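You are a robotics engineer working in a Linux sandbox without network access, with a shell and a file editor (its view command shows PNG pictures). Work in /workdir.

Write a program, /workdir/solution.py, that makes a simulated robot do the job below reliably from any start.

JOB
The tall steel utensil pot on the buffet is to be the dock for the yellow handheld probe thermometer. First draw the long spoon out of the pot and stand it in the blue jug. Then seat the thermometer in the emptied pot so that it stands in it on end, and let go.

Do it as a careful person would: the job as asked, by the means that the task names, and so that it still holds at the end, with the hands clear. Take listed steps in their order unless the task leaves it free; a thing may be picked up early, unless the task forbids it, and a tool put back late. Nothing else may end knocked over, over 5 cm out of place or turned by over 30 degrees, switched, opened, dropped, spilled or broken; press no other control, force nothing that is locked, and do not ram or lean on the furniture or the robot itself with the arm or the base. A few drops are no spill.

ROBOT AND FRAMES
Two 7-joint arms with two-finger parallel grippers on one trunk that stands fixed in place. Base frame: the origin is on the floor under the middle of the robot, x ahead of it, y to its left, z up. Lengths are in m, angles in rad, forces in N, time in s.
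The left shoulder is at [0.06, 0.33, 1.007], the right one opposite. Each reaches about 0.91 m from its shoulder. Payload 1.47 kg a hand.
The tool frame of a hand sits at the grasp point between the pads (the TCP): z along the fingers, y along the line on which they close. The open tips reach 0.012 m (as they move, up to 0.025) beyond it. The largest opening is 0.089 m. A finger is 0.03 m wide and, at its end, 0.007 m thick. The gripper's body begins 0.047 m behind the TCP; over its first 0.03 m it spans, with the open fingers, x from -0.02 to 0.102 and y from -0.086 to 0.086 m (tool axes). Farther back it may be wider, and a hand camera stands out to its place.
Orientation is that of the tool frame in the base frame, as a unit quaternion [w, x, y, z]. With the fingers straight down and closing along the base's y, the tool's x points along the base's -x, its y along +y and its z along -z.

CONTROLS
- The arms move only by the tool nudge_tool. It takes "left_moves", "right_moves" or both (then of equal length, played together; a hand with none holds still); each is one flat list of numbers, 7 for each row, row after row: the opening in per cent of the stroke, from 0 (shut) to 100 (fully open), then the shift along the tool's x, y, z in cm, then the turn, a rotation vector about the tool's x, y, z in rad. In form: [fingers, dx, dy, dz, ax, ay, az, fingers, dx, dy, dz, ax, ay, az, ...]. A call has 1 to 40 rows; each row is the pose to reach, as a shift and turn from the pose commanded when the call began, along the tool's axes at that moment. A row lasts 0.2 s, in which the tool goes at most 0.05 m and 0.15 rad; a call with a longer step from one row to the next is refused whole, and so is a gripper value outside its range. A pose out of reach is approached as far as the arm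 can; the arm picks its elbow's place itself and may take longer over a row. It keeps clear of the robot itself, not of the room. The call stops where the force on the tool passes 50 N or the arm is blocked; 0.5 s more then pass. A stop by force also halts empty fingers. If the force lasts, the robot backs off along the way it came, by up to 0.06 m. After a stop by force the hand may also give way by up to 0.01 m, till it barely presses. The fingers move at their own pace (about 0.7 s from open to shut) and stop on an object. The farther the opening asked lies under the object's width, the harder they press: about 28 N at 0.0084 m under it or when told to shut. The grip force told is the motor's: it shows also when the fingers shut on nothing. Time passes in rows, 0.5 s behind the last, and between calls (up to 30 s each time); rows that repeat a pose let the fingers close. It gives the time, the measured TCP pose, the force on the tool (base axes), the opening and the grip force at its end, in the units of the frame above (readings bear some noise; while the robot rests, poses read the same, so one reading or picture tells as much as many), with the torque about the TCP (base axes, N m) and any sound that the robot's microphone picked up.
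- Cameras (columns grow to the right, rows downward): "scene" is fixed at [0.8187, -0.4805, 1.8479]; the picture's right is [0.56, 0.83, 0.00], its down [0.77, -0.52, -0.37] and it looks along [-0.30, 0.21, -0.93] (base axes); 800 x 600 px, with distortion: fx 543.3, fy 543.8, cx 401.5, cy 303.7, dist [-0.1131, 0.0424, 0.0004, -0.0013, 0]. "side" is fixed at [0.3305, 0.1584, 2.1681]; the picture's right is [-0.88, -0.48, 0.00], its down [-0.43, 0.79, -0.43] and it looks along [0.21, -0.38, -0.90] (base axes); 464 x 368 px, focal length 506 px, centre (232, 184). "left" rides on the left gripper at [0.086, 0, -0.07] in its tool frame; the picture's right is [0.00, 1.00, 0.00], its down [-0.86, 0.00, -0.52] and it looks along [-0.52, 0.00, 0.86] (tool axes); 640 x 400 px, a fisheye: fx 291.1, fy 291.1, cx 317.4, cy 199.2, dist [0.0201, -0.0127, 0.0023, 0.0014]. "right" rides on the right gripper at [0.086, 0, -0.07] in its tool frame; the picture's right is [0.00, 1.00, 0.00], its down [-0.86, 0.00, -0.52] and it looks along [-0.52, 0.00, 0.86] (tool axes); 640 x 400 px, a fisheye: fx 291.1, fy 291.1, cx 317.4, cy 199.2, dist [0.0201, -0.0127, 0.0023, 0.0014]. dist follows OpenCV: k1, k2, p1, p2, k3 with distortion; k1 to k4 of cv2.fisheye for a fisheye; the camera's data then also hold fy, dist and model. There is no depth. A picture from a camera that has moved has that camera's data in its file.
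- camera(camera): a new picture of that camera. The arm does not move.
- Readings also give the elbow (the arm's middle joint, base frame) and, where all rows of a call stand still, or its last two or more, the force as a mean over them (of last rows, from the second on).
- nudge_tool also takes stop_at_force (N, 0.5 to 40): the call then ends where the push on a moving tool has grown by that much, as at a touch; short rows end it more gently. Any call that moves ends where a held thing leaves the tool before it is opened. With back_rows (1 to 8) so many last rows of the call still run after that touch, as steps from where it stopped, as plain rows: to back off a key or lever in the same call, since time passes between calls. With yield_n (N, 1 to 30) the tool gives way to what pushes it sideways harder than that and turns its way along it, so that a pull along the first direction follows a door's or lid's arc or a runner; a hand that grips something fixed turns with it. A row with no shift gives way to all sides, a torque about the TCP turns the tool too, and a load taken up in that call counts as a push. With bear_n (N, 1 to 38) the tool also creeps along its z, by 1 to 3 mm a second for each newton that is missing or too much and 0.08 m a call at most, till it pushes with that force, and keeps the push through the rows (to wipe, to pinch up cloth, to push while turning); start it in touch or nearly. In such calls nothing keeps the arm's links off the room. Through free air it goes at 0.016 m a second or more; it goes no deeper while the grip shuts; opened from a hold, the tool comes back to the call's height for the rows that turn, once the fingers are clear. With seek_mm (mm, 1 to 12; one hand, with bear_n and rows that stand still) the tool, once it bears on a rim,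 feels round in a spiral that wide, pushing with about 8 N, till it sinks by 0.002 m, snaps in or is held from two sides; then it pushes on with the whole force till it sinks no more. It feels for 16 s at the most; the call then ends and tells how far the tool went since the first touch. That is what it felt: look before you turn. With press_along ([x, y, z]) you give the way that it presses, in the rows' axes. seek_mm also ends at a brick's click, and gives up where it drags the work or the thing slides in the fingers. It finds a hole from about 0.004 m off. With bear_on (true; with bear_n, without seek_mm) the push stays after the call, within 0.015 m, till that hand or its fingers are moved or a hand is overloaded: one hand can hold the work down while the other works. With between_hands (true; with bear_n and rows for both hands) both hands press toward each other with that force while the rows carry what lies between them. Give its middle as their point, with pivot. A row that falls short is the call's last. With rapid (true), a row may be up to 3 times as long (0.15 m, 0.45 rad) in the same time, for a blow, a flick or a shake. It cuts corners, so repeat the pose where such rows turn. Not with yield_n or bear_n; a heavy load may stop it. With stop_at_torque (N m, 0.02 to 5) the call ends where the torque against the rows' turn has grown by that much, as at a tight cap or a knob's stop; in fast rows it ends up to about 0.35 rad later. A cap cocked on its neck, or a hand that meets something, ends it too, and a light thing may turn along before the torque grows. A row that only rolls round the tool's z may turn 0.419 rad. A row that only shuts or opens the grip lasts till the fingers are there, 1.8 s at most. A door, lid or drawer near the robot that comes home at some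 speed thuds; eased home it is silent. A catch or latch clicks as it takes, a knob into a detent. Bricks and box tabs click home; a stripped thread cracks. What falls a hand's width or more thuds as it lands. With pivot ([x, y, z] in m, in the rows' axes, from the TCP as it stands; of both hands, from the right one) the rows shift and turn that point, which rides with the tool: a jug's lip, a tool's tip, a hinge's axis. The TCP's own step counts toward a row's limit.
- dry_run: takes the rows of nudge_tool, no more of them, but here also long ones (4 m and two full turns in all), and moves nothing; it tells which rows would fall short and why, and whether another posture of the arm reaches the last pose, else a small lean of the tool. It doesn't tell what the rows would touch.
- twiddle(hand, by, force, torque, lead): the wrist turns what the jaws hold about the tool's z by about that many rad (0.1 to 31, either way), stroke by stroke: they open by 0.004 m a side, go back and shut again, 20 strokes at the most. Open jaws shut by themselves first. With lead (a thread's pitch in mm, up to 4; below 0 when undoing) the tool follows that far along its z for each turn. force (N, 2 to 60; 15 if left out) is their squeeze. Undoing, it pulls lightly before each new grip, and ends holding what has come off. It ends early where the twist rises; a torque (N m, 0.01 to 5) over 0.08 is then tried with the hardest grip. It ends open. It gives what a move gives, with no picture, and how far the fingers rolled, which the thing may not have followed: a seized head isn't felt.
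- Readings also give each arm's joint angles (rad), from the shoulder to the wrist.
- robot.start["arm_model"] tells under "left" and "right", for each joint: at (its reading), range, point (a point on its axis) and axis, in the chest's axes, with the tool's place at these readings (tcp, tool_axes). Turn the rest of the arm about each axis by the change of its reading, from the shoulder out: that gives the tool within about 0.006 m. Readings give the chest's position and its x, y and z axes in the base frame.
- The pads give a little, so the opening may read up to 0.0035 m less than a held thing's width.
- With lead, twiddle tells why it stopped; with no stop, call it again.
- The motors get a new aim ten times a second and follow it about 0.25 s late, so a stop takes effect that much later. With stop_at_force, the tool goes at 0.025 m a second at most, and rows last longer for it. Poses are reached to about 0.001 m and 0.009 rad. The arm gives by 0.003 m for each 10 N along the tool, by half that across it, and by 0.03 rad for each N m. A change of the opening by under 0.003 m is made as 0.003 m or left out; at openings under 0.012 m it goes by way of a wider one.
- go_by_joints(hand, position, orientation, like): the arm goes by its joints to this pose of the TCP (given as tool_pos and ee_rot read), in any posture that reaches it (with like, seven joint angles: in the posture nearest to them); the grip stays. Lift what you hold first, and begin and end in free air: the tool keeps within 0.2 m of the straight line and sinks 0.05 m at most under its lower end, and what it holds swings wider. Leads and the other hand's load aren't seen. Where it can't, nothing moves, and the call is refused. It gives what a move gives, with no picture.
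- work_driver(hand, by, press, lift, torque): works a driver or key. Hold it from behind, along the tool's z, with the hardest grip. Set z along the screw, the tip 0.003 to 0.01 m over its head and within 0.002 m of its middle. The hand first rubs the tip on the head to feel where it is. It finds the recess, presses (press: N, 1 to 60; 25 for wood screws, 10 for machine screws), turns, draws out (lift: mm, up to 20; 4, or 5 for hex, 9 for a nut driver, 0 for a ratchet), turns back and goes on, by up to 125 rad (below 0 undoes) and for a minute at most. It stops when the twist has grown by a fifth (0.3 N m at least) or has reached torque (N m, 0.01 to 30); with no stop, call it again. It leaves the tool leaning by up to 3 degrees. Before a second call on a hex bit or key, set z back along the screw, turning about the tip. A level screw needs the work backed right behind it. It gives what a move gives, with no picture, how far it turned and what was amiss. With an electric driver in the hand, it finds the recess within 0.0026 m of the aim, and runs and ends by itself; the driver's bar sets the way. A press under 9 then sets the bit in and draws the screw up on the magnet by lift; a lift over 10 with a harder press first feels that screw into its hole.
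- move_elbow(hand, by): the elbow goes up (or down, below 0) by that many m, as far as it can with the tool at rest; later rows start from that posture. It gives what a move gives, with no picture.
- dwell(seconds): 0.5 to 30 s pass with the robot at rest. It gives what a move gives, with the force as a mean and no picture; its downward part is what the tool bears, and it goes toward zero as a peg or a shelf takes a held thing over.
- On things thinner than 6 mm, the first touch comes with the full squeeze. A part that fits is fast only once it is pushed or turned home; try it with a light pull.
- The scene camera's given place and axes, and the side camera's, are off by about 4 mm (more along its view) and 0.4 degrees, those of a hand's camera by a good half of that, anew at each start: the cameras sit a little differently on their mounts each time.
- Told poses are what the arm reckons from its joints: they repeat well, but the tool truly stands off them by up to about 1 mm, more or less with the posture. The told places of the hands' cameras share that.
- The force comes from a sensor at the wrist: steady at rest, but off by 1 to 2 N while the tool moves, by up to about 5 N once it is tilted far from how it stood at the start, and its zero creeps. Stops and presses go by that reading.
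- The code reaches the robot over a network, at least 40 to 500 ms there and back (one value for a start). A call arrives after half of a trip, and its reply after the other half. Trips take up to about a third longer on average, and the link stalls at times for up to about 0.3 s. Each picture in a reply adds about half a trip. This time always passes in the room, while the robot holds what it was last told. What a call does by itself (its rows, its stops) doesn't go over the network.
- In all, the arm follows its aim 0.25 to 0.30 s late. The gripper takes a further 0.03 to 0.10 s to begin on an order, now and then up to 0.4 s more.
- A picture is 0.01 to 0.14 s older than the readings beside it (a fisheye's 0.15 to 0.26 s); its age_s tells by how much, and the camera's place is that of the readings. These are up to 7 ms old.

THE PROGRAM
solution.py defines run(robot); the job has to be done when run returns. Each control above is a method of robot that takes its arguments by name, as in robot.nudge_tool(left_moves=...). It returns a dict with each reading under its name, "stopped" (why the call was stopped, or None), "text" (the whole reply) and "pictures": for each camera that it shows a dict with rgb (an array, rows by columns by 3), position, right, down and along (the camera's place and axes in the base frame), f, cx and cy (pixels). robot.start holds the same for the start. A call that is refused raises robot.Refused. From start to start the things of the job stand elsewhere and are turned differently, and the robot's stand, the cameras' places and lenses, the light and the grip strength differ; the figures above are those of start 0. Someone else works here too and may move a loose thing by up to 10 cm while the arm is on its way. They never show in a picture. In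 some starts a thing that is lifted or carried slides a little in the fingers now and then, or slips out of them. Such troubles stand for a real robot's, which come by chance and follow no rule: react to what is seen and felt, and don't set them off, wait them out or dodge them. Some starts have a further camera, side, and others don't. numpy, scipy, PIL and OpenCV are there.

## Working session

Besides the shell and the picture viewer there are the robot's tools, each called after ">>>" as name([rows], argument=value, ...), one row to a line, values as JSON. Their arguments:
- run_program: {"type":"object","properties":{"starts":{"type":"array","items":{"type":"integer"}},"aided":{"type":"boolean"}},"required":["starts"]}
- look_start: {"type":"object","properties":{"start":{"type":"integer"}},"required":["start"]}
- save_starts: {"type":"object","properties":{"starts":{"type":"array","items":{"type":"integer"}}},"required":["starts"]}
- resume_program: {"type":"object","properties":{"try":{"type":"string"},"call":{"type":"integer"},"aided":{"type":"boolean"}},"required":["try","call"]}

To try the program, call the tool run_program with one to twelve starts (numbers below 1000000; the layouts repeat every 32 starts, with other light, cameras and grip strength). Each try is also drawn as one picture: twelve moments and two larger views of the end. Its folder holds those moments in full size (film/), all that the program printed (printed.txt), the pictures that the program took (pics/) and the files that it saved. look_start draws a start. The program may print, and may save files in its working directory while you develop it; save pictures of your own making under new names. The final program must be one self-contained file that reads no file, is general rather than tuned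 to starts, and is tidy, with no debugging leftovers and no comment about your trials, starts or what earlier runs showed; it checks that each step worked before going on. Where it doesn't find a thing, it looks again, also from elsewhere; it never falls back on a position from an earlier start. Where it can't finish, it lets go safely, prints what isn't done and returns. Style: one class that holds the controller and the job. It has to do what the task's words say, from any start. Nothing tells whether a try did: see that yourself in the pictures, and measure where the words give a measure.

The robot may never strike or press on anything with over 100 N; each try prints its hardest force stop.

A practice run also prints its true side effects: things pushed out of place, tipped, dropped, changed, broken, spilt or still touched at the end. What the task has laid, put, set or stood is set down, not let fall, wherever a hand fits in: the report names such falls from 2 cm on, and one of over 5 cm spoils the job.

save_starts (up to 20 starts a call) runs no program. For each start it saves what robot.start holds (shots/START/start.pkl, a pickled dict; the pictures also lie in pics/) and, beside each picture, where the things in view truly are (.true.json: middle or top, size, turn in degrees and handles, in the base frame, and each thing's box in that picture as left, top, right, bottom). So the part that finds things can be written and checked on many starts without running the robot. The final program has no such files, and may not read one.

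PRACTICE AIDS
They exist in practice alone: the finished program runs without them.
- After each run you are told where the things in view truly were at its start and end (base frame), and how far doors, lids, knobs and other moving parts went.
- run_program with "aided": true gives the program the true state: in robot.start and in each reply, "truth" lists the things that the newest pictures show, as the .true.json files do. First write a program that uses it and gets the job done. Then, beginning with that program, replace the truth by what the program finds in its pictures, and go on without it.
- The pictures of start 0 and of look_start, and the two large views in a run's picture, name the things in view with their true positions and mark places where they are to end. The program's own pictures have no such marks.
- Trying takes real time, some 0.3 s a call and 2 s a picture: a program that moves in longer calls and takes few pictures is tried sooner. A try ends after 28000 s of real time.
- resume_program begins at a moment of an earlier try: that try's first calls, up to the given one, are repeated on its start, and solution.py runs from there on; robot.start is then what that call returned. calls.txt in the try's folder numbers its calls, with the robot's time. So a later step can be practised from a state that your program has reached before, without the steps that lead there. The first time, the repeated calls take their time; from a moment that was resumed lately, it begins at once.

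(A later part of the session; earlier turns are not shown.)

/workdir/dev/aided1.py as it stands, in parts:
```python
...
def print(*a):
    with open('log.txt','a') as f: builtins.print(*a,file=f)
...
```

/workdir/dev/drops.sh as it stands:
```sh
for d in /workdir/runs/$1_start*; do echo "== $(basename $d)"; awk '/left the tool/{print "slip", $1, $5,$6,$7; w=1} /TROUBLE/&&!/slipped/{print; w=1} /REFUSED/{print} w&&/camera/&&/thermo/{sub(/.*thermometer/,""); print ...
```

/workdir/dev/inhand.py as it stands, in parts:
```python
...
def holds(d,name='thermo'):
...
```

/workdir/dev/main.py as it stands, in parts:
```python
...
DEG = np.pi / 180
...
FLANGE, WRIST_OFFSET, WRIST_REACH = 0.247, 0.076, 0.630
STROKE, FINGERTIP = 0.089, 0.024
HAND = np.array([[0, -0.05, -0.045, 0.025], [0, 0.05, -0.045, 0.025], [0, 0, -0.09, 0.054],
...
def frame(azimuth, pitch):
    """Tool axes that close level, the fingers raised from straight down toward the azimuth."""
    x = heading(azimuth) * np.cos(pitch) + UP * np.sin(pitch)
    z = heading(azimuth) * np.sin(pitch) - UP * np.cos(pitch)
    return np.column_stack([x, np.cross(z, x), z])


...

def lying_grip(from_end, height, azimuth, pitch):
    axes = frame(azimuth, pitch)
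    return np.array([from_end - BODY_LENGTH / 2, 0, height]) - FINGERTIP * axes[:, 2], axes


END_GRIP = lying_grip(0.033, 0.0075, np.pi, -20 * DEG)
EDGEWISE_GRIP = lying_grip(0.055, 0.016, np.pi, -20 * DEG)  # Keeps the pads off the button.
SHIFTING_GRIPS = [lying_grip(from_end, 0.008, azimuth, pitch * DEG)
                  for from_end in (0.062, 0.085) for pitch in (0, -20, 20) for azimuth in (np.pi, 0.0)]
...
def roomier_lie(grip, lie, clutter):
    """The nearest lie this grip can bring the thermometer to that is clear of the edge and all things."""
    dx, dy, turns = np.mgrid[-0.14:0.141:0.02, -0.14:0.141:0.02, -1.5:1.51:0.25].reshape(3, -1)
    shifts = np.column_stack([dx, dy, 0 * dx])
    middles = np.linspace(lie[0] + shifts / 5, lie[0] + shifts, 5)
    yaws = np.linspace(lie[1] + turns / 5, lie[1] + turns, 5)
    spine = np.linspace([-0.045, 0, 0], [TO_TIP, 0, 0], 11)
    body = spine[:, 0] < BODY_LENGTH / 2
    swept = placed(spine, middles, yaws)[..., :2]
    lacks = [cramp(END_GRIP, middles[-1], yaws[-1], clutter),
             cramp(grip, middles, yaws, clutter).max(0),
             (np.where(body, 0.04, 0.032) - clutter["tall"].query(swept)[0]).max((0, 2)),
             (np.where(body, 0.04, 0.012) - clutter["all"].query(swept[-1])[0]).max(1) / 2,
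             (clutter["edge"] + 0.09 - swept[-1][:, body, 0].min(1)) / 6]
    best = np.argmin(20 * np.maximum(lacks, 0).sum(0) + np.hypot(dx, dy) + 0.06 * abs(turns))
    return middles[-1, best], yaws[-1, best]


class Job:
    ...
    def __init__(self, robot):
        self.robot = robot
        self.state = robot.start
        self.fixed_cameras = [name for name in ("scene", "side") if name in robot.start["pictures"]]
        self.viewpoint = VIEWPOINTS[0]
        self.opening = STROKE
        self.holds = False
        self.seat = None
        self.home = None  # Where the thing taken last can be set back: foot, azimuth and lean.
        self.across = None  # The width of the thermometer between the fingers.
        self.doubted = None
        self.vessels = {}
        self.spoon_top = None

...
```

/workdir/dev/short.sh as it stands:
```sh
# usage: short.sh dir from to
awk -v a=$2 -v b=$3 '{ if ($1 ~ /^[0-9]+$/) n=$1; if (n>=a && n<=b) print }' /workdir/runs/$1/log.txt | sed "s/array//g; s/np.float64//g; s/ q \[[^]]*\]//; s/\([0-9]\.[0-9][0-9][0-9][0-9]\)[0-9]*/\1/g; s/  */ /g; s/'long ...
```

>>> run_program(starts=[21,25,20,18,74,0], aided=true)

```text
start 21: the program ran to its end; ended at 212 s after 133 calls; force stops 0; side effects: none; picture: runs/028_start21/film.png
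truly, at the start (base frame, m): long spoon middle [0.737, -0.218, 1.02], turned -148.0 degrees; spare jug top [0.313, -0.143, 0.905], turned -127.0 degrees; probe thermometer middle [0.27, -0.365, 0.909], turned -86.0 degrees; utensil pot top [0.766, -0.199, 0.904], turned -167.0 degrees; enamel jug middle [0.327, -0.125, 0.975], turned -127.0 degrees; margarine tub lid middle [0.418, 0.119, 0.961], turned -66.0 degrees; bread tongs middle [0.506, -0.442, 0.907], turned -5.0 degrees; cake cover middle [0.486, -0.674, 0.984], turned -132.0 degrees; bread tongs arm middle [0.511, -0.423, 0.907], turned to -0.0 degrees (shut 0.0, open 14.0); cheese slice middle [0.299, 0.139, 0.927], turned 66.0 degrees; banana bread piece middle [0.527, -0.59, 0.925], turned -131.0 degrees; margarine tub middle [0.418, 0.119, 0.933], turned -66.0 degrees; cheese slice middle [0.301, 0.137, 0.918], turned -12.0 degrees; banana bread piece middle [0.487, -0.635, 0.925], turned -135.0 degrees; cheese slice middle [0.311, 0.15, 0.921], turned 14.0 degrees; cheese slice middle [0.299, 0.159, 0.924], turned 40.0 degrees
truly, at the end (base frame, m): long spoon middle [0.312, -0.107, 1.021], turned -89.0 degrees; spare jug top [0.313, -0.143, 0.905], turned -127.0 degrees; probe thermometer middle [0.795, -0.185, 1.014], turned -151.0 degrees; utensil pot top [0.766, -0.199, 0.904], turned -168.0 degrees; cream cheese tub lid middle [0.418, 0.214, 0.981], turned -75.0 degrees; jam pouch middle [0.541, -0.288, 0.977], turned -96.0 degrees; jam pouch middle [0.593, -0.288, 0.977], turned -96.0 degrees; margarine tub lid middle [0.418, 0.119, 0.961], turned -66.0 degrees; cheese slice middle [0.299, 0.159, 0.924], turned 40.0 degrees; enamel jug middle [0.327, -0.125, 0.975], turned -127.0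 degrees; cheese slice middle [0.299, 0.139, 0.927], turned 66.0 degrees; cream cheese tub middle [0.418, 0.214, 0.943], turned -75.0 degrees; cheese slice middle [0.311, 0.15, 0.921], turned 14.0 degrees; cheese slice middle [0.297, 0.157, 0.915], turned -38.0 degrees; cheese slice middle [0.301, 0.137, 0.918], turned -12.0 degrees; jam pouch middle [0.645, -0.288, 0.977], turned -96.0 degrees
truly, parts that move: bread tongs arm turns from 0 (shut) to 14 (open) degrees: -0 at the start, -0 to -0 on the way, -0 at the end; thermometer button slides from 0 (shut) to 3 (open) mm: -0 at the start, -0 to -0 on the way, -0 at the end; toaster browning dial turns from 0 (shut) to 250 (open) degrees: 100 at the start, 100 to 100 on the way, 100 at the end; toaster cancel button slides from 0 (shut) to 2 (open) mm: -0 at the start, -0 to -0 on the way, -0 at the end; toaster lever slides from 0 (shut) to 76 (open) mm: -0 at the start, -0 to -0 on the way, -0 at the end; bread box lid turns from 0 (shut) to 88 (open) degrees: -0 at the start, -0 to -0 on the way, -0 at the end

start 25: the program ran to its end; ended at 467 s after 276 calls; force stops 0; side effects: none; picture: runs/028_start25/film.png
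truly, at the start (base frame, m): long spoon middle [0.596, -0.162, 1.02], turned -61.0 degrees; spare jug top [0.389, -0.2, 0.905], turned -42.0 degrees; probe thermometer middle [0.37, -0.43, 0.909], turned -90.0 degrees; utensil pot top [0.579, -0.131, 0.904], turned -81.0 degrees; enamel jug middle [0.372, -0.185, 0.975], turned -42.0 degrees; cake cover middle [0.536, -0.674, 0.984], turned -132.0 degrees; cheese slice middle [0.349, 0.139, 0.927], turned 66.0 degrees; margarine tub lid middle [0.468, 0.119, 0.961], turned -66.0 degrees; cheese slice middle [0.351, 0.137, 0.918], turned -12.0 degrees; cheese slice middle [0.361, 0.15, 0.921], turned 14.0 degrees; cheese slice middle [0.353, 0.137, 0.909], turned -90.0 degrees; cheese slice middle [0.349, 0.159, 0.924], turned 40.0 degrees; cheese slice middle [0.347, 0.157, 0.915], turned -38.0 degrees; cheese slice middle [0.36, 0.154, 0.912], turned -64.0 degrees; margarine tub middle [0.468, 0.119, 0.933], turned -66.0 degrees; banana bread piece middle [0.536, -0.635, 0.925], turned -135.0 degrees
truly, at the end (base frame, m): long spoon middle [0.402, -0.167, 1.021], turned 71.0 degrees; spare jug top [0.389, -0.2, 0.905], turned -42.0 degrees; probe thermometer middle [0.597, -0.104, 1.014], turned -122.0 degrees; utensil pot top [0.58, -0.13, 0.904], turned -79.0 degrees; thermometer button middle [0.595, -0.108, 1.099], slid to -0.0 (shut 0.0, open 0.003); enamel jug middle [0.372, -0.185, 0.975], turned -42.0 degrees; cream cheese tub lid middle [0.468, 0.214, 0.981], turned -75.0 degrees; jam pouch middle [0.591, -0.289, 0.977], turned -96.0 degrees; utensil pot middle [0.58, -0.13, 0.98], turned -79.0 degrees; cheese slice middle [0.349, 0.159, 0.924], turned 40.0 degrees; cheese slice middle [0.349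, 0.139, 0.927], turned 66.0 degrees; cheese slice middle [0.361, 0.15, 0.921], turned 14.0 degrees; margarine tub lid middle [0.468, 0.119, 0.961], turned -66.0 degrees; cheese slice middle [0.347, 0.157, 0.915], turned -38.0 degrees; jam pouch middle [0.643, -0.289, 0.977], turned -96.0 degrees; cheese slice middle [0.351, 0.137, 0.918], turned -12.0 degrees
truly, parts that move: thermometer button slides from 0 (shut) to 3 (open) mm: -0 at the start, -0 to -0 on the way, -0 at the end; bread tongs arm turns from 0 (shut) to 14 (open) degrees: -0 at the start, -0 to -0 on the way, -0 at the end; toaster cancel button slides from 0 (shut) to 2 (open) mm: -0 at the start, -0 to -0 on the way, -0 at the end; toaster lever slides from 0 (shut) to 76 (open) mm: -0 at the start, -0 to -0 on the way, -0 at the end; toaster browning dial turns from 0 (shut) to 250 (open) degrees: 100 at the start, 100 to 100 on the way, 100 at the end
trouble: dock_thermometer the held thing slipped out of the fingers
trouble: dock_thermometer the thermometer is no longer where it was seen
trouble: dock_thermometer the held thing slipped out of the fingers
trouble: dock_thermometer the held thing slipped out of the fingers
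trouble: dock_thermometer the held thing slipped out of the fingers
trouble: dock_thermometer the held thing slipped out of the fingers

start 20: the program ran to its end; ended at 261 s after 186 calls; force stops 0; side effects: none; picture: runs/028_start20/film.png
truly, at the start (base frame, m): long spoon middle [0.644, -0.169, 1.02], turned -171.0 degrees; spare jug top [0.463, -0.187, 0.905], turned 81.0 degrees; probe thermometer middle [0.414, -0.415, 0.909], turned 90.0 degrees; utensil pot top [0.679, -0.163, 0.904], turned 169.0 degrees; cheese slice middle [0.349, 0.039, 0.927], turned 66.0 degrees; margarine tub lid middle [0.468, 0.019, 0.961], turned -66.0 degrees; cheese slice middle [0.349, 0.059, 0.924], turned 40.0 degrees; cheese slice middle [0.351, 0.037, 0.918], turned -12.0 degrees; cheese slice middle [0.361, 0.05, 0.921], turned 14.0 degrees; cheese slice middle [0.347, 0.057, 0.915], turned -38.0 degrees; cheese slice middle [0.353, 0.037, 0.909], turned -90.0 degrees; cheese slice middle [0.36, 0.054, 0.912], turned -64.0 degrees; cream cheese tub lid middle [0.468, 0.114, 0.981], turned -75.0 degrees; margarine tub middle [0.468, 0.019, 0.933], turned -66.0 degrees; cheese platter middle [0.408, 0.054, 0.908], turned -90.0 degrees; enamel jug middle [0.459, -0.21, 0.975], turned 81.0 degrees
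truly, at the end (base frame, m): long spoon middle [0.481, -0.156, 1.021], turned -122.0 degrees; spare jug top [0.463, -0.186, 0.905], turned 81.0 degrees; probe thermometer middle [0.705, -0.14, 1.014], turned -133.0 degrees; utensil pot top [0.68, -0.161, 0.904], turned 167.0 degrees; enamel jug middle [0.459, -0.209, 0.975], turned 81.0 degrees; thermometer button middle [0.719, -0.127, 1.097], slid to -0.0 (shut 0.0, open 0.003); cream cheese tub lid middle [0.468, 0.114, 0.981], turned -75.0 degrees; jam pouch middle [0.591, -0.389, 0.977], turned -96.0 degrees; napkin wad middle [0.384, 0.456, 0.983], turned -90.0 degrees; cheese slice middle [0.349, 0.059, 0.924], turned 40.0 degrees; jam pouch middle [0.643, -0.389, 0.977], turned -96.0 degrees; cream cheese tub middle [0.468, 0.114, 0.943], turned -75.0 degrees; utensil pot middle [0.68, -0.161, 0.98], turned 167.0 degrees; napkin wad middle [0.384, 0.473, 0.98], turned -90.0 degrees; cheese slice middle [0.349, 0.039, 0.927], turned 66.0 degrees; cheese slice middle [0.361, 0.05, 0.921], turned 14.0 degrees
truly, parts that move: thermometer button slides from 0 (shut) to 3 (open) mm: -0 at the start, -0 to 0.1 on the way, -0 at the end; bread tongs arm turns from 0 (shut) to 14 (open) degrees: -0 at the start, -0 to -0 on the way, -0 at the end; toaster lever slides from 0 (shut) to 76 (open) mm: -0 at the start, -0 to -0 on the way, -0 at the end; toaster browning dial turns from 0 (shut) to 250 (open) degrees: 100 at the start, 100 to 100 on the way, 100 at the end; toaster cancel button slides from 0 (shut) to 2 (open) mm: -0 at the start, -0 to -0 on the way, -0 at the end
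trouble: dock_thermometer the thermometer is no longer where it was seen
trouble: dock_thermometer the held thing slipped out of the fingers

start 18: the program ran to its end; ended at 265 s after 171 calls; force stops 0; side effects: none; picture: runs/028_start18/film.png
truly, at the start (base frame, m): long spoon middle [0.78, -0.227, 1.02], turned 110.0 degrees; spare jug top [0.575, -0.157, 0.905], turned 15.0 degrees; probe thermometer middle [0.366, -0.43, 0.909], turned 82.0 degrees; utensil pot top [0.792, -0.26, 0.904], turned 90.0 degrees; cheese slice middle [0.349, 0.039, 0.927], turned 66.0 degrees; margarine tub lid middle [0.468, 0.019, 0.961], turned -66.0 degrees; cheese slice middle [0.349, 0.059, 0.924], turned 40.0 degrees; cheese slice middle [0.351, 0.037, 0.918], turned -12.0 degrees; cheese slice middle [0.361, 0.05, 0.921], turned 14.0 degrees; cheese slice middle [0.347, 0.057, 0.915], turned -38.0 degrees; cheese slice middle [0.353, 0.037, 0.909], turned -90.0 degrees; cheese slice middle [0.36, 0.054, 0.912], turned -64.0 degrees; cream cheese tub lid middle [0.468, 0.114, 0.981], turned -75.0 degrees; thermometer button middle [0.355, -0.514, 0.921], slid to -0.0 (shut 0.0, open 0.003); margarine tub middle [0.468, 0.019, 0.933], turned -66.0 degrees; cheese platter middle [0.408, 0.054, 0.908], turned -90.0 degrees
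truly, at the end (base frame, m): long spoon middle [0.605, -0.14, 1.02], turned 154.0 degrees; spare jug top [0.575, -0.157, 0.905], turned 15.0 degrees; probe thermometer middle [0.821, -0.25, 1.014], turned -160.0 degrees; utensil pot top [0.792, -0.26, 0.904], turned 90.0 degrees; enamel jug middle [0.553, -0.163, 0.975], turned 15.0 degrees; cream cheese tub lid middle [0.468, 0.114, 0.981], turned -75.0 degrees; jam pouch middle [0.591, -0.389, 0.977], turned -96.0 degrees; napkin wad middle [0.384, 0.456, 0.983], turned -90.0 degrees; jam pouch middle [0.643, -0.389, 0.977], turned -96.0 degrees; cheese slice middle [0.349, 0.059, 0.924], turned 40.0 degrees; cream cheese tub middle [0.468, 0.114, 0.943], turned -75.0 degrees; thermometer button middle [0.817, -0.251, 1.099], slid to -0.0 (shut 0.0, open 0.003); napkin wad middle [0.384, 0.473, 0.98], turned -90.0 degrees; cheese slice middle [0.349, 0.039, 0.927], turned 66.0 degrees; cheese slice middle [0.361, 0.05, 0.921], turned 14.0 degrees; cheese slice middle [0.347, 0.057, 0.915], turned -38.0 degrees
truly, parts that move: thermometer button slides from 0 (shut) to 3 (open) mm: -0 at the start, -0 to -0 on the way, -0 at the end; bread tongs arm turns from 0 (shut) to 14 (open) degrees: -0 at the start, -0 to -0 on the way, -0 at the end; toaster browning dial turns from 0 (shut) to 250 (open) degrees: 100 at the start, 100 to 100 on the way, 100 at the end; toaster lever slides from 0 (shut) to 76 (open) mm: -0 at the start, -0 to -0 on the way, -0 at the end; toaster cancel button slides from 0 (shut) to 2 (open) mm: -0 at the start, -0 to -0 on the way, -0 at the end; toaster oven temperature dial turns from 0 (shut) to 270 (open) degrees: 0 at the start, 0 to 0 on the way, 0 at the end; bread box lid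 turns from 0 (shut) to 88 (open) degrees: -0 at the start, -0 to -0 on the way, -0 at the end
trouble: dock_thermometer the thermometer is no longer where it was seen
trouble: dock_thermometer the held thing slipped out of the fingers

start 74: the program ran to its end; ended at 219 s after 133 calls; force stops 0; side effects: none; picture: runs/028_start74/film.png
truly, at the start (base frame, m): long spoon middle [0.668, -0.107, 1.02], turned -174.0 degrees; spare jug top [0.453, -0.207, 0.905], turned 12.0 degrees; probe thermometer middle [0.387, -0.416, 0.909], turned -173.0 degrees; utensil pot top [0.703, -0.103, 0.904], turned 166.0 degrees; cheese slice middle [0.349, 0.089, 0.927], turned 66.0 degrees; margarine tub lid middle [0.468, 0.069, 0.961], turned -66.0 degrees; cheese slice middle [0.349, 0.109, 0.924], turned 40.0 degrees; enamel jug middle [0.431, -0.211, 0.975], turned 12.0 degrees; cheese slice middle [0.351, 0.087, 0.918], turned -12.0 degrees; cream cheese tub lid middle [0.468, 0.164, 0.981], turned -75.0 degrees; cheese slice middle [0.361, 0.1, 0.921], turned 14.0 degrees; cheese slice middle [0.347, 0.107, 0.915], turned -38.0 degrees; cheese slice middle [0.353, 0.087, 0.909], turned -90.0 degrees; cheese slice middle [0.36, 0.104, 0.912], turned -64.0 degrees; margarine tub middle [0.468, 0.069, 0.933], turned -66.0 degrees; cheese platter middle [0.408, 0.104, 0.908], turned -90.0 degrees
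truly, at the end (base frame, m): long spoon middle [0.472, -0.176, 1.021], turned -121.0 degrees; spare jug top [0.453, -0.207, 0.905], turned 12.0 degrees; probe thermometer middle [0.723, -0.078, 1.014], turned -130.0 degrees; utensil pot top [0.704, -0.103, 0.904], turned 167.0 degrees; enamel jug middle [0.431, -0.211, 0.975], turned 12.0 degrees; cream cheese tub lid middle [0.468, 0.164, 0.981], turned -75.0 degrees; jam pouch middle [0.591, -0.339, 0.977], turned -96.0 degrees; thermometer button middle [0.72, -0.082, 1.099], slid to -0.0 (shut 0.0, open 0.003); cheese slice middle [0.349, 0.109, 0.924], turned 40.0 degrees; cheese slice middle [0.349, 0.089, 0.927], turned 66.0 degrees; jam pouch middle [0.643, -0.339, 0.977], turned -96.0 degrees; cheese slice middle [0.361, 0.1, 0.921], turned 14.0 degrees; cheese slice middle [0.347, 0.107, 0.915], turned -38.0 degrees; cream cheese tub middle [0.468, 0.164, 0.943], turned -75.0 degrees; cheese slice middle [0.351, 0.087, 0.918], turned -12.0 degrees; margarine tub lid middle [0.468, 0.069, 0.961], turned -66.0 degrees
truly, parts that move: thermometer button slides from 0 (shut) to 3 (open) mm: -0 at the start, -0 to -0 on the way, -0 at the end; toaster lever slides from 0 (shut) to 76 (open) mm: -0 at the start, -0 to -0 on the way, -0 at the end; toaster cancel button slides from 0 (shut) to 2 (open) mm: -0 at the start, -0 to -0 on the way, -0 at the end; toaster browning dial turns from 0 (shut) to 250 (open) degrees: 100 at the start, 100 to 100 on the way, 100 at the end; bread tongs arm turns from 0 (shut) to 14 (open) degrees: -0 at the start, -0 to -0 on the way, -0 at the end

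start 0: the program ran to its end; ended at 199 s after 133 calls; force stops 0; side effects: none; picture: runs/028_start0/film.png
truly, at the start (base frame, m): long spoon middle [0.845, -0.312, 1.02], turned 61.0 degrees; probe thermometer middle [0.417, -0.415, 0.909], turned 140.0 degrees; utensil pot top [0.828, -0.343, 0.904], turned 41.0 degrees; cheese slice middle [0.349, 0.039, 0.927], turned 66.0 degrees; cheese slice middle [0.351, 0.037, 0.918], turned -12.0 degrees; cheese slice middle [0.349, 0.059, 0.924], turned 40.0 degrees; cheese slice middle [0.361, 0.05, 0.921], turned 14.0 degrees; margarine tub lid middle [0.468, 0.019, 0.961], turned -66.0 degrees; cheese slice middle [0.353, 0.037, 0.909], turned -90.0 degrees; cheese slice middle [0.347, 0.057, 0.915], turned -38.0 degrees; cheese slice middle [0.36, 0.054, 0.912], turned -64.0 degrees; cream cheese tub lid middle [0.468, 0.114, 0.981], turned -75.0 degrees; margarine tub middle [0.468, 0.019, 0.933], turned -66.0 degrees; cheese platter middle [0.408, 0.054, 0.908], turned -90.0 degrees; cream cheese tub middle [0.468, 0.114, 0.943], turned -75.0 degrees; enamel jug middle [0.615, -0.153, 0.975], turned 174.0 degrees
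truly, at the end (base frame, m): long spoon middle [0.621, -0.134, 1.02], turned 33.0 degrees; spare jug top [0.592, -0.151, 0.905], turned 174.0 degrees; probe thermometer middle [0.859, -0.335, 1.014], turned -166.0 degrees; utensil pot top [0.828, -0.343, 0.904], turned 41.0 degrees; cream cheese tub lid middle [0.468, 0.114, 0.981], turned -75.0 degrees; enamel jug middle [0.615, -0.153, 0.975], turned 174.0 degrees; jam pouch middle [0.591, -0.388, 0.977], turned -96.0 degrees; napkin wad middle [0.384, 0.456, 0.983], turned -90.0 degrees; jam pouch middle [0.643, -0.388, 0.977], turned -96.0 degrees; cheese slice middle [0.349, 0.059, 0.924], turned 40.0 degrees; cream cheese tub middle [0.468, 0.114, 0.943], turned -75.0 degrees; napkin wad middle [0.384, 0.473, 0.98], turned -90.0 degrees; cheese slice middle [0.349, 0.039, 0.927], turned 66.0 degrees; cheese slice middle [0.361, 0.05, 0.921], turned 14.0 degrees; cheese slice middle [0.347, 0.057, 0.915], turned -38.0 degrees; cheese slice middle [0.36, 0.054, 0.912], turned -64.0 degrees
truly, parts that move: thermometer button slides from 0 (shut) to 3 (open) mm: -0 at the start, -0 to -0 on the way, -0 at the end; bread box lid turns from 0 (shut) to 88 (open) degrees: -0 at the start, -0 to -0 on the way, -0 at the end; bread tongs arm turns from 0 (shut) to 14 (open) degrees: -0 at the start, -0 to -0 on the way, -0 at the end; toaster browning dial turns from 0 (shut) to 250 (open) degrees: 100 at the start, 100 to 100 on the way, 100 at the end; toaster cancel button slides from 0 (shut) to 2 (open) mm: -0 at the start, -0 to -0 on the way, -0 at the end; toaster lever slides from 0 (shut) to 76 (open) mm: -0 at the start, -0 to -0 on the way, -0 at the end
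```

```bash
cd /workdir; sh dev/drops.sh 028 | grep -v "camera right"
```

```text
== 028_start0
shift;take True;seat fit [-0.175 0.0003 0.0894] 69.3851;
== 028_start18
 the thermometer is no longer where it was seen; now ', [0.446, -0.459, 0.909], 68.0, 0)];take True;slip 113 [0.4115, -0.5319, 1.1692]; now ', [0.445, -0.443, 0.909], 62.0, 0)];take True;seat fit [-0.177 0.0027 0.0872] 70.7945;
== 028_start20
 the thermometer is no longer where it was seen; now ', [0.438, -0.342, 0.909], 89.0, 0)];take True;slip 113 [0.4579, -0.4165, 1.0946]; now ', [0.375, -0.414, 0.908], -165.0, 176)];shift;take True;seat fit [-0.1697 -0.0003 0.0944] 65.7326;
== 028_start21
shift;take True;seat fit [-0.1753 0.0005 0.099 ] 67.5460;
== 028_start25
shift;slip 88 [0.3775, -0.4015, 0.9563]; now ', [0.367, -0.431, 0.909], -92.0, 0)];shift; the thermometer is no longer where it was seen; now ', [0.413, -0.372, 0.909], -90.0, 0)];shift;slip 141 [0.4111, -0.3572, 0.9556]; now ', [0.413, -0.375, 0.909], -89.0, 0)];shift;slip 167 [0.4097, -0.3523, 0.9552]; now ', [0.405, -0.376, 0.909], -96.0, 0)];shift;slip 193 [0.4141, -0.3481, 0.956]; now ', [0.404, -0.375, 0.909], -95.0, 0)];shift;slip 219 [0.4417, -0.4124, 0.9561]; now ', [0.416, -0.431, 0.909], -109.0, 0)];take True;seat fit [-0.1742 0.002 0.0887] 69.2889;
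== 028_start74
shift;take True;seat fit [-0.1677 0.0021 0.0968] 66.5070;
```

```bash
cd /workdir; grep -h -B2 "left the tool" runs/028_start25/log.txt runs/025_start74/log.txt runs/028_start20/log.txt runs/028_start18/log.txt | grep nudge | sed 's/ q \[[^]]*\]//; s/  */ /g; s/elb [0-9.]*//; s/(right hand).*//; s/STOP stopped in//; s/nudge//' | cut -c1-120; grep -A14 "> draw_spoon" runs/028_start25/log.txt | grep nudge | tail -4 | sed 's/ q \[[^]]*\]//; s/  */ /g; s/elb [0-9.]*//'; cd dev; python3 -c "
from inhand import *
for x in holds('../runs/028_start25','spoon')[0]: print(np.round(x[1]*1000),x[4])"
```

```text
87  t 146.3 [0.3715, -0.3809, 0.9321] F [0.1, -0.2, 0.7] gap 0.0321 27.7  
88  t 148.8 [0.3775, -0.4015, 0.9563] F [-0.1, -0.2, 0.1] gap 0.0 23.2   row 6 
140  t 233.0 [0.4117, -0.3322, 0.931] F [0.1, 0.2, 0.4] gap 0.0321 27.8  
141  t 235.4 [0.4111, -0.3572, 0.9556] F [0.4, 0.2, -0.4] gap 0.0 22.2   row 6 
166  t 276.8 [0.4099, -0.334, 0.9304] F [0.2, 0.4, -0.3] gap 0.0321 27.6  
167  t 278.9 [0.4097, -0.3523, 0.9552] F [0.3, 0.2, -0.5] gap 0.0 19.5   row 5 
192  t 319.9 [0.4068, -0.3356, 0.9302] F [0.5, 0.2, -0.4] gap 0.0321 28.2  
193  t 322.0 [0.4141, -0.3481, 0.956] F [-0.1, 0.2, -0.1] gap 0.0 5.2   row 5 
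218  t 362.9 [0.4058, -0.334, 0.9303] F [0.5, 0.1, -0.1] gap 0.0321 27.6  
219  t 366.4 [0.4417, -0.4124, 0.9561] F [0.4, 0.3, -0.4] gap 0.0 22.4   row 11 
86  t 131.8 [0.4355, -0.4112, 0.9326] F [0.3, -0.6, 0.6] gap 0.032 23.6  
87  t 134.2 [0.4358, -0.4117, 0.9569] F [0.2, -0.1, 0.1] gap 0.0 18.7   row 5 
113  t 170.5 [0.4333, -0.4118, 0.9318] F [0.7, -0.6, 0.5] gap 0.032 24.6  
114  t 172.8 [0.4339, -0.4116, 0.9573] F [0.5, -0.5, 0.1] gap 0.0 17.7   row 6 
113  t 152.4 [0.4579, -0.4165, 1.0946] F [0.0, -0.1, 0.6] gap 0.0 20.1   row 7 
113  t 168.9 [0.4115, -0.5319, 1.1692] F [0.4, 0.0, 0.0] gap 0.0 16.2   row 10 
32 nudge t 53.1 [0.5999, -0.1783, 1.1071] F [-0.3, 0.5, 2.5] gap 0.0027 24.4  
33 nudge t 57.0 [0.5668, -0.1416, 1.2912] F [-0.6, 0.7, 0.1] gap 0.0027 25.1  
34 nudge t 58.7 [0.5666, -0.1417, 1.3728] F [-0.6, 0.6, 0.4] gap 0.0027 24.7  
35 nudge t 62.3 [0.5348, -0.4067, 1.3726] F [-0.3, 0.4, 0.0] gap 0.0027 24.5  
[-82.  -1.  50.] [0.0027, 24.5]
[-83.  -1.  51.] [0.0027, 24.7]
```

```bash
cd /workdir/dev; cp main.py main_v28.py; python3 - <<'E'
s=open('main.py').read()
def rep(a,b):
    global s
    assert s.count(a)==1,(s.count(a),a)
    s=s.replace(a,b)
rep('''def lying_grip(from_end, height, azimuth, pitch):
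    axes = frame(azimuth, pitch)
''','''def lying_grip(from_end, azimuth, pitch, clearance=0.0025):
    """A grip across the body, with the lowest corner of the fingers `clearance` above the buffet."""
    axes = frame(azimuth, pitch)
    height = clearance + FINGER_WIDTH / 2 * abs(np.sin(pitch))
''')
rep("lying_grip(0.033, 0.0075, np.pi, -20 * DEG)","lying_grip(0.033, np.pi, -20 * DEG)")
rep("lying_grip(0.055, 0.016, np.pi, -20 * DEG)","lying_grip(0.055, np.pi, -20 * DEG, clearance=0.011)")
rep("lying_grip(from_end, 0.008, azimuth, pitch * DEG)","lying_grip(from_end, azimuth, pitch * DEG)")
rep("STROKE, FINGERTIP = 0.089, 0.024","STROKE, FINGERTIP, FINGER_WIDTH = 0.089, 0.024, 0.030")
rep('clutter["edge"] + 0.09','clutter["edge"] + 0.11')
rep("        self.doubted = None\n","        self.doubted = None  # The lie at which a grasp was broken off last.\n")
open('main.py','w').write(s)
E
awk 'length>112' main.py; python3 -c "import main; print(main.END_GRIP[0], main.EDGEWISE_GRIP[0])"; cp main.py ../solution.py
```

```text
[-2.52084834e-02  1.00524930e-18  3.01829250e-02] [-3.20848344e-03  1.00524930e-18  3.86829250e-02]
```

>>> run_program(starts=[26,27,28,29,30,31,9])

```text
start 26: the program ran to its end; ended at 280 s after 174 calls; force stops 0; side effects: none; picture: runs/029_start26/film.png
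truly, at the start (base frame, m): long spoon middle [0.882, -0.243, 1.02], turned -29.0 degrees; spare jug top [0.411, -0.008, 0.905], turned 61.0 degrees; probe thermometer middle [0.394, -0.267, 0.909], turned -17.0 degrees; utensil pot top [0.852, -0.226, 0.904], turned -49.0 degrees; thermometer button middle [0.313, -0.243, 0.921], slid to -0.0 (shut 0.0, open 0.003); enamel jug middle [0.4, -0.028, 0.975], turned 61.0 degrees; margarine tub lid middle [0.468, 0.169, 0.961], turned -66.0 degrees; margarine tub middle [0.468, 0.169, 0.933], turned -66.0 degrees; cream cheese tub lid middle [0.468, 0.264, 0.981], turned -75.0 degrees; jam pouch middle [0.591, -0.239, 0.977], turned -96.0 degrees; bread tongs middle [0.556, -0.392, 0.907], turned -5.0 degrees; toaster lever middle [0.71, 0.168, 1.024], slid to -0.0 (shut 0.0, open 0.076); bread tongs arm middle [0.561, -0.373, 0.907], turned to -0.0 degrees (shut 0.0, open 14.0); cheese slice middle [0.349, 0.189, 0.927], turned 66.0 degrees; cheese slice middle [0.351, 0.187, 0.918], turned -12.0 degrees; cheese slice middle [0.361, 0.2, 0.921], turned 14.0 degrees
truly, at the end (base frame, m): long spoon middle [0.419, 0.027, 1.021], turned 73.0 degrees; spare jug top [0.411, -0.008, 0.905], turned 61.0 degrees; probe thermometer middle [0.879, -0.215, 1.013], turned -155.0 degrees; utensil pot top [0.852, -0.226, 0.904], turned -49.0 degrees; cream cheese tub lid middle [0.468, 0.264, 0.981], turned -75.0 degrees; jam pouch middle [0.591, -0.239, 0.977], turned -96.0 degrees; cheese slice middle [0.349, 0.189, 0.927], turned 66.0 degrees; cheese slice middle [0.349, 0.209, 0.924], turned 40.0 degrees; margarine tub lid middle [0.468, 0.169, 0.961], turned -66.0 degrees; cheese slice middle [0.361, 0.2, 0.921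], turned 14.0 degrees; cheese slice middle [0.351, 0.187, 0.918], turned -12.0 degrees; cheese slice middle [0.347, 0.207, 0.915], turned -38.0 degrees; jam pouch middle [0.643, -0.239, 0.977], turned -96.0 degrees; cheese slice middle [0.36, 0.204, 0.912], turned -64.0 degrees; cheese slice middle [0.353, 0.187, 0.909], turned -90.0 degrees; cream cheese tub middle [0.468, 0.264, 0.943], turned -75.0 degrees
truly, parts that move: thermometer button slides from 0 (shut) to 3 (open) mm: -0 at the start, -0 to -0 on the way, -0 at the end; toaster lever slides from 0 (shut) to 76 (open) mm: -0 at the start, -0 to -0 on the way, -0 at the end; bread tongs arm turns from 0 (shut) to 14 (open) degrees: -0 at the start, -0 to -0 on the way, -0 at the end; bread box lid turns from 0 (shut) to 88 (open) degrees: -0 at the start, -0 to -0 on the way, -0 at the end; toaster cancel button slides from 0 (shut) to 2 (open) mm: -0 at the start, -0 to -0 on the way, -0 at the end

start 27: the program ran to its end; ended at 226 s after 133 calls; force stops 0; side effects: none; picture: runs/029_start27/film.png
truly, at the start (base frame, m): long spoon middle [0.678, -0.129, 1.02], turned 145.0 degrees; spare jug top [0.342, -0.181, 0.905], turned -93.0 degrees; probe thermometer middle [0.322, -0.464, 0.909], turned -45.0 degrees; utensil pot top [0.707, -0.149, 0.904], turned 125.0 degrees; napkin wad middle [0.334, 0.506, 0.983], turned -90.0 degrees; napkin wad middle [0.334, 0.523, 0.98], turned -90.0 degrees; thermometer button middle [0.262, -0.403, 0.921], slid to -0.0 (shut 0.0, open 0.003); jam pouch middle [0.541, -0.338, 0.977], turned -96.0 degrees; napkin wad middle [0.334, 0.541, 0.977], turned -90.0 degrees; napkin wad middle [0.334, 0.558, 0.974], turned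 -90.0 degrees; enamel jug middle [0.343, -0.158, 0.975], turned -93.0 degrees; napkin holder middle [0.334, 0.532, 0.97], turned -90.0 degrees; jam pouch middle [0.593, -0.338, 0.977], turned -96.0 degrees; bread tongs middle [0.506, -0.492, 0.907], turned -5.0 degrees; bread tongs arm middle [0.511, -0.473, 0.907], turned to -0.0 degrees (shut 0.0, open 14.0); sugar sachet middle [0.479, 0.551, 0.972], turned -89.0 degrees
truly, at the end (base frame, m): long spoon middle [0.346, -0.146, 1.02], turned -99.0 degrees; spare jug top [0.342, -0.181, 0.905], turned -93.0 degrees; probe thermometer middle [0.735, -0.133, 1.014], turned -141.0 degrees; utensil pot top [0.707, -0.149, 0.904], turned 125.0 degrees; napkin wad middle [0.334, 0.506, 0.983], turned -90.0 degrees; napkin wad middle [0.334, 0.523, 0.98], turned -90.0 degrees; napkin wad middle [0.334, 0.541, 0.977], turned -90.0 degrees; napkin wad middle [0.334, 0.558, 0.974], turned -90.0 degrees; jam pouch middle [0.541, -0.338, 0.977], turned -96.0 degrees; enamel jug middle [0.343, -0.158, 0.975], turned -93.0 degrees; thermometer button middle [0.73, -0.134, 1.099], slid to -0.0 (shut 0.0, open 0.003); napkin holder middle [0.334, 0.532, 0.97], turned -90.0 degrees; jam pouch middle [0.593, -0.338, 0.977], turned -96.0 degrees; sugar sachet middle [0.479, 0.551, 0.972], turned -89.0 degrees; sugar sachet middle [0.479, 0.551, 0.967], turned -90.0 degrees; jam pouch middle [0.645, -0.338, 0.977], turned -96.0 degrees
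truly, parts that move: thermometer button slides from 0 (shut) to 3 (open) mm: -0 at the start, -0 to -0 on the way, -0 at the end; bread tongs arm turns from 0 (shut) to 14 (open) degrees: -0 at the start, -0 to -0 on the way, -0 at the end; toaster lever slides from 0 (shut) to 76 (open) mm: -0 at the start, -0 to -0 on the way, -0 at the end; toaster browning dial turns from 0 (shut) to 250 (open) degrees: 100 at the start, 100 to 100 on the way, 100 at the end; toaster cancel button slides from 0 (shut) to 2 (open) mm: -0 at the start, -0 to -0 on the way, -0 at the end; toaster oven temperature dial turns from 0 (shut) to 270 (open) degrees: -0 at the start, -0 to -0 on the way, -0 at the end; bread box lid turns from 0 (shut) to 88 (open) degrees: -0 at the start, -0 to -0 on the way, -0 at the end

start 28: the program ran to its end; ended at 442 s after 337 calls; force stops 0; side effects: none; picture: runs/029_start28/film.png
truly, at the start (base frame, m): long spoon middle [0.819, -0.026, 1.02], turned -151.0 degrees; spare jug top [0.446, -0.148, 0.905], turned -52.0 degrees; probe thermometer middle [0.396, -0.269, 0.909], turned 9.0 degrees; utensil pot top [0.85, -0.009, 0.904], turned -171.0 degrees; margarine tub lid middle [0.468, 0.169, 0.961], turned -66.0 degrees; enamel jug middle [0.432, -0.13, 0.975], turned -52.0 degrees; thermometer button middle [0.312, -0.283, 0.921], slid to -0.0 (shut 0.0, open 0.003); cheese slice middle [0.349, 0.189, 0.927], turned 66.0 degrees; margarine tub middle [0.468, 0.169, 0.933], turned -66.0 degrees; cream cheese tub lid middle [0.468, 0.264, 0.981], turned -75.0 degrees; cheese slice middle [0.351, 0.187, 0.918], turned -12.0 degrees; cheese slice middle [0.361, 0.2, 0.921], turned 14.0 degrees; cheese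 slice middle [0.349, 0.209, 0.924], turned 40.0 degrees; cheese slice middle [0.353, 0.187, 0.909], turned -90.0 degrees; cheese slice middle [0.347, 0.207, 0.915], turned -38.0 degrees; cheese slice middle [0.36, 0.204, 0.912], turned -64.0 degrees
truly, at the end (base frame, m): long spoon middle [0.456, -0.116, 1.02], turned -116.0 degrees; spare jug top [0.446, -0.148, 0.905], turned -52.0 degrees; probe thermometer middle [0.855, -0.007, 1.002], turned -154.0 degrees; utensil pot top [0.85, -0.009, 0.904], turned -172.0 degrees; enamel jug middle [0.432, -0.13, 0.975], turned -52.0 degrees; cream cheese tub lid middle [0.468, 0.264, 0.981], turned -75.0 degrees; cheese slice middle [0.349, 0.189, 0.927], turned 66.0 degrees; cheese slice middle [0.349, 0.209, 0.924], turned 40.0 degrees; jam pouch middle [0.621, -0.269, 0.977], turned -81.0 degrees; margarine tub lid middle [0.468, 0.169, 0.961], turned -66.0 degrees; cheese slice middle [0.361, 0.2, 0.921], turned 14.0 degrees; cheese slice middle [0.351, 0.187, 0.918], turned -12.0 degrees; cheese slice middle [0.347, 0.207, 0.915], turned -38.0 degrees; cheese slice middle [0.36, 0.204, 0.912], turned -64.0 degrees; cheese slice middle [0.353, 0.187, 0.909], turned -90.0 degrees; cream cheese tub middle [0.468, 0.264, 0.943], turned -75.0 degrees
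truly, parts that move: thermometer button slides from 0 (shut) to 3 (open) mm: -0 at the start, -0 to -0 on the way, -0 at the end; bread tongs arm turns from 0 (shut) to 14 (open) degrees: -0 at the start, -0 to -0 on the way, -0 at the end; toaster lever slides from 0 (shut) to 76 (open) mm: -0 at the start, -0 to -0 on the way, -0 at the end; toaster browning dial turns from 0 (shut) to 250 (open) degrees: 100 at the start, 100 to 100 on the way, 100 at the end; toaster cancel button slides from 0 (shut) to 2 (open) mm: -0 at the start, -0 to -0 on the way, -0 at the end

start 29: the program ran to its end; ended at 178 s after 118 calls; force stops 0; side effects: none; picture: runs/029_start29/film.png
truly, at the start (base frame, m): long spoon middle [0.596, -0.219, 1.02], turned -100.0 degrees; spare jug top [0.391, -0.185, 0.905], turned 142.0 degrees; probe thermometer middle [0.39, -0.448, 0.909], turned -118.0 degrees; utensil pot top [0.602, -0.185, 0.904], turned -120.0 degrees; enamel jug middle [0.409, -0.199, 0.975], turned 142.0 degrees; thermometer button middle [0.43, -0.373, 0.921], slid to -0.0 (shut 0.0, open 0.003); cheese slice middle [0.349, 0.089, 0.927], turned 66.0 degrees; margarine tub lid middle [0.468, 0.069, 0.961], turned -66.0 degrees; cheese slice middle [0.351, 0.087, 0.918], turned -12.0 degrees; cheese slice middle [0.361, 0.1, 0.921], turned 14.0 degrees; cheese slice middle [0.349, 0.109, 0.924], turned 40.0 degrees; cheese slice middle [0.353, 0.087, 0.909], turned -90.0 degrees; cheese slice middle [0.347, 0.107, 0.915], turned -38.0 degrees; cheese slice middle [0.36, 0.104, 0.912], turned -64.0 degrees; jam pouch middle [0.591, -0.338, 0.977], turned -96.0 degrees; margarine tub middle [0.468, 0.069, 0.933], turned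 -66.0 degrees
truly, at the end (base frame, m): long spoon middle [0.4, -0.152, 1.02], turned -111.0 degrees; spare jug top [0.391, -0.185, 0.905], turned 142.0 degrees; probe thermometer middle [0.599, -0.185, 1.002], turned 23.0 degrees; utensil pot top [0.603, -0.185, 0.904], turned -119.0 degrees; thermometer button middle [0.553, -0.204, 1.072], slid to -0.0 (shut 0.0, open 0.003); enamel jug middle [0.409, -0.199, 0.975], turned 142.0 degrees; cream cheese tub lid middle [0.468, 0.164, 0.981], turned -75.0 degrees; utensil pot middle [0.603, -0.185, 0.98], turned -119.0 degrees; jam pouch middle [0.591, -0.338, 0.977], turned -96.0 degrees; cheese slice middle [0.349, 0.109, 0.924], turned 40.0 degrees; cheese slice middle [0.349, 0.089, 0.927], turned 66.0 degrees; jam pouch middle [0.643, -0.338, 0.977], turned -96.0 degrees; cheese slice middle [0.361, 0.1, 0.921], turned 14.0 degrees; cheese slice middle [0.347, 0.107, 0.915], turned -38.0 degrees; cream cheese tub middle [0.468, 0.164, 0.943], turned -75.0 degrees; cheese slice middle [0.351, 0.087, 0.918], turned -12.0 degrees
truly, parts that move: thermometer button slides from 0 (shut) to 3 (open) mm: -0 at the start, -0 to -0 on the way, -0 at the end; bread tongs arm turns from 0 (shut) to 14 (open) degrees: -0 at the start, -0 to -0 on the way, -0 at the end; toaster cancel button slides from 0 (shut) to 2 (open) mm: -0 at the start, -0 to -0 on the way, -0 at the end; toaster lever slides from 0 (shut) to 76 (open) mm: -0 at the start, -0 to -0 on the way, -0 at the end; toaster browning dial turns from 0 (shut) to 250 (open) degrees: 100 at the start, 100 to 100 on the way, 100 at the end; bread box lid turns from 0 (shut) to 88 (open) degrees: -0 at the start, -0 to -0 on the way, -0 at the end

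start 30: the program ran to its end; ended at 186 s after 118 calls; force stops 0; side effects: none; picture: runs/029_start30/film.png
truly, at the start (base frame, m): long spoon middle [0.76, -0.18, 1.02], turned -19.0 degrees; spare jug top [0.487, -0.096, 0.905], turned 3.0 degrees; probe thermometer middle [0.395, -0.426, 0.909], turned 171.0 degrees; utensil pot top [0.727, -0.168, 0.904], turned -39.0 degrees; cheese slice middle [0.349, 0.089, 0.927], turned 66.0 degrees; cheese slice middle [0.349, 0.109, 0.924], turned 40.0 degrees; cheese slice middle [0.351, 0.087, 0.918], turned -12.0 degrees; margarine tub lid middle [0.468, 0.069, 0.961], turned -66.0 degrees; cheese slice middle [0.361, 0.1, 0.921], turned 14.0 degrees; cheese slice middle [0.347, 0.107, 0.915], turned -38.0 degrees; cheese slice middle [0.353, 0.087, 0.909], turned -90.0 degrees; cheese slice middle [0.36, 0.104, 0.912], turned -64.0 degrees; cream cheese tub lid middle [0.468, 0.164, 0.981], turned -75.0 degrees; margarine tub middle [0.468, 0.069, 0.933], turned -66.0 degrees; cheese platter middle [0.408, 0.104, 0.908], turned -90.0 degrees; enamel jug middle [0.464, -0.097, 0.975], turned 3.0 degrees
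truly, at the end (base frame, m): long spoon middle [0.506, -0.066, 1.021], turned 56.0 degrees; spare jug top [0.487, -0.096, 0.905], turned 3.0 degrees; probe thermometer middle [0.754, -0.154, 1.014], turned -159.0 degrees; utensil pot top [0.727, -0.168, 0.904], turned -39.0 degrees; cream cheese tub lid middle [0.468, 0.164, 0.981], turned -75.0 degrees; enamel jug middle [0.464, -0.097, 0.975], turned 3.0 degrees; thermometer button middle [0.751, -0.156, 1.099], slid to -0.0 (shut 0.0, open 0.003); jam pouch middle [0.591, -0.339, 0.977], turned -96.0 degrees; cheese slice middle [0.349, 0.109, 0.924], turned 40.0 degrees; jam pouch middle [0.643, -0.339, 0.977], turned -96.0 degrees; cheese slice middle [0.349, 0.089, 0.927], turned 66.0 degrees; cheese slice middle [0.361, 0.1, 0.921], turned 14.0 degrees; cheese slice middle [0.347, 0.107, 0.915], turned -38.0 degrees; cream cheese tub middle [0.468, 0.164, 0.943], turned -75.0 degrees; cheese slice middle [0.351, 0.087, 0.918], turned -12.0 degrees; margarine tub lid middle [0.468, 0.069, 0.961], turned -66.0 degrees
truly, parts that move: thermometer button slides from 0 (shut) to 3 (open) mm: -0 at the start, -0 to -0 on the way, -0 at the end; bread tongs arm turns from 0 (shut) to 14 (open) degrees: -0 at the start, -0 to -0 on the way, -0 at the end; toaster lever slides from 0 (shut) to 76 (open) mm: -0 at the start, -0 to -0 on the way, -0 at the end; toaster browning dial turns from 0 (shut) to 250 (open) degrees: 100 at the start, 100 to 100 on the way, 100 at the end; toaster cancel button slides from 0 (shut) to 2 (open) mm: -0 at the start, -0 to -0 on the way, -0 at the end; bread box lid turns from 0 (shut) to 88 (open) degrees: -0 at the start, -0 to -0 on the way, -0 at the end

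start 31: the program ran to its end; ended at 186 s after 118 calls; force stops 0; side effects: none; picture: runs/029_start31/film.png
truly, at the start (base frame, m): long spoon middle [0.655, -0.103, 1.02], turned 175.0 degrees; spare jug top [0.456, -0.152, 0.905], turned -54.0 degrees; probe thermometer middle [0.331, -0.438, 0.909], turned -90.0 degrees; utensil pot top [0.69, -0.106, 0.904], turned 155.0 degrees; napkin wad middle [0.384, 0.556, 0.983], turned -90.0 degrees; napkin wad middle [0.384, 0.573, 0.98], turned -90.0 degrees; napkin wad middle [0.384, 0.59, 0.977], turned -90.0 degrees; napkin wad middle [0.384, 0.608, 0.974], turned -90.0 degrees; cake cover middle [0.536, -0.674, 0.984], turned -132.0 degrees; bread tongs middle [0.556, -0.442, 0.907], turned -5.0 degrees; thermometer button middle [0.331, -0.353, 0.921], slid to -0.0 (shut 0.0, open 0.003); napkin holder middle [0.384, 0.582, 0.97], turned -90.0 degrees; bread tongs arm middle [0.561, -0.423, 0.907], turned to -0.0 degrees (shut 0.0, open 14.0); banana bread piece middle [0.577, -0.59, 0.925], turned -131.0 degrees; banana bread piece middle [0.536, -0.635, 0.925], turned -135.0 degrees; jam pouch middle [0.591, -0.289, 0.977], turned -96.0 degrees
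truly, at the end (base frame, m): long spoon middle [0.474, -0.121, 1.021], turned -118.0 degrees; spare jug top [0.456, -0.152, 0.905], turned -54.0 degrees; probe thermometer middle [0.714, -0.085, 1.014], turned -139.0 degrees; utensil pot top [0.69, -0.106, 0.904], turned 155.0 degrees; napkin wad middle [0.384, 0.556, 0.983], turned -90.0 degrees; napkin wad middle [0.384, 0.573, 0.98], turned -90.0 degrees; enamel jug middle [0.443, -0.134, 0.975], turned -54.0 degrees; napkin wad middle [0.384, 0.59, 0.977], turned -90.0 degrees; thermometer button middle [0.71, -0.089, 1.099], slid to -0.0 (shut 0.0, open 0.003); jam pouch middle [0.591, -0.289, 0.977], turned -96.0 degrees; napkin wad middle [0.384, 0.608, 0.974], turned -90.0 degrees; napkin holder middle [0.384, 0.582, 0.97], turned -90.0 degrees; jam pouch middle [0.643, -0.289, 0.977], turned -96.0 degrees; jam pouch middle [0.695, -0.289, 0.977], turned -96.0 degrees; wooden caddy middle [0.641, -0.289, 0.93], turned -90.0 degrees; serving board middle [0.503, 0.39, 0.92], turned -90.0 degrees
truly, parts that move: thermometer button slides from 0 (shut) to 3 (open) mm: -0 at the start, -0 to -0 on the way, -0 at the end; bread tongs arm turns from 0 (shut) to 14 (open) degrees: -0 at the start, -0 to -0 on the way, -0 at the end; toaster cancel button slides from 0 (shut) to 2 (open) mm: -0 at the start, -0 to -0 on the way, -0 at the end; toaster lever slides from 0 (shut) to 76 (open) mm: -0 at the start, -0 to -0 on the way, -0 at the end; toaster browning dial turns from 0 (shut) to 250 (open) degrees: 100 at the start, 100 to 100 on the way, 100 at the end; toaster oven temperature dial turns from 0 (shut) to 270 (open) degrees: 0 at the start, 0 to 0 on the way, 0 at the end

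start 9: the simulator could not run this start; take another
```

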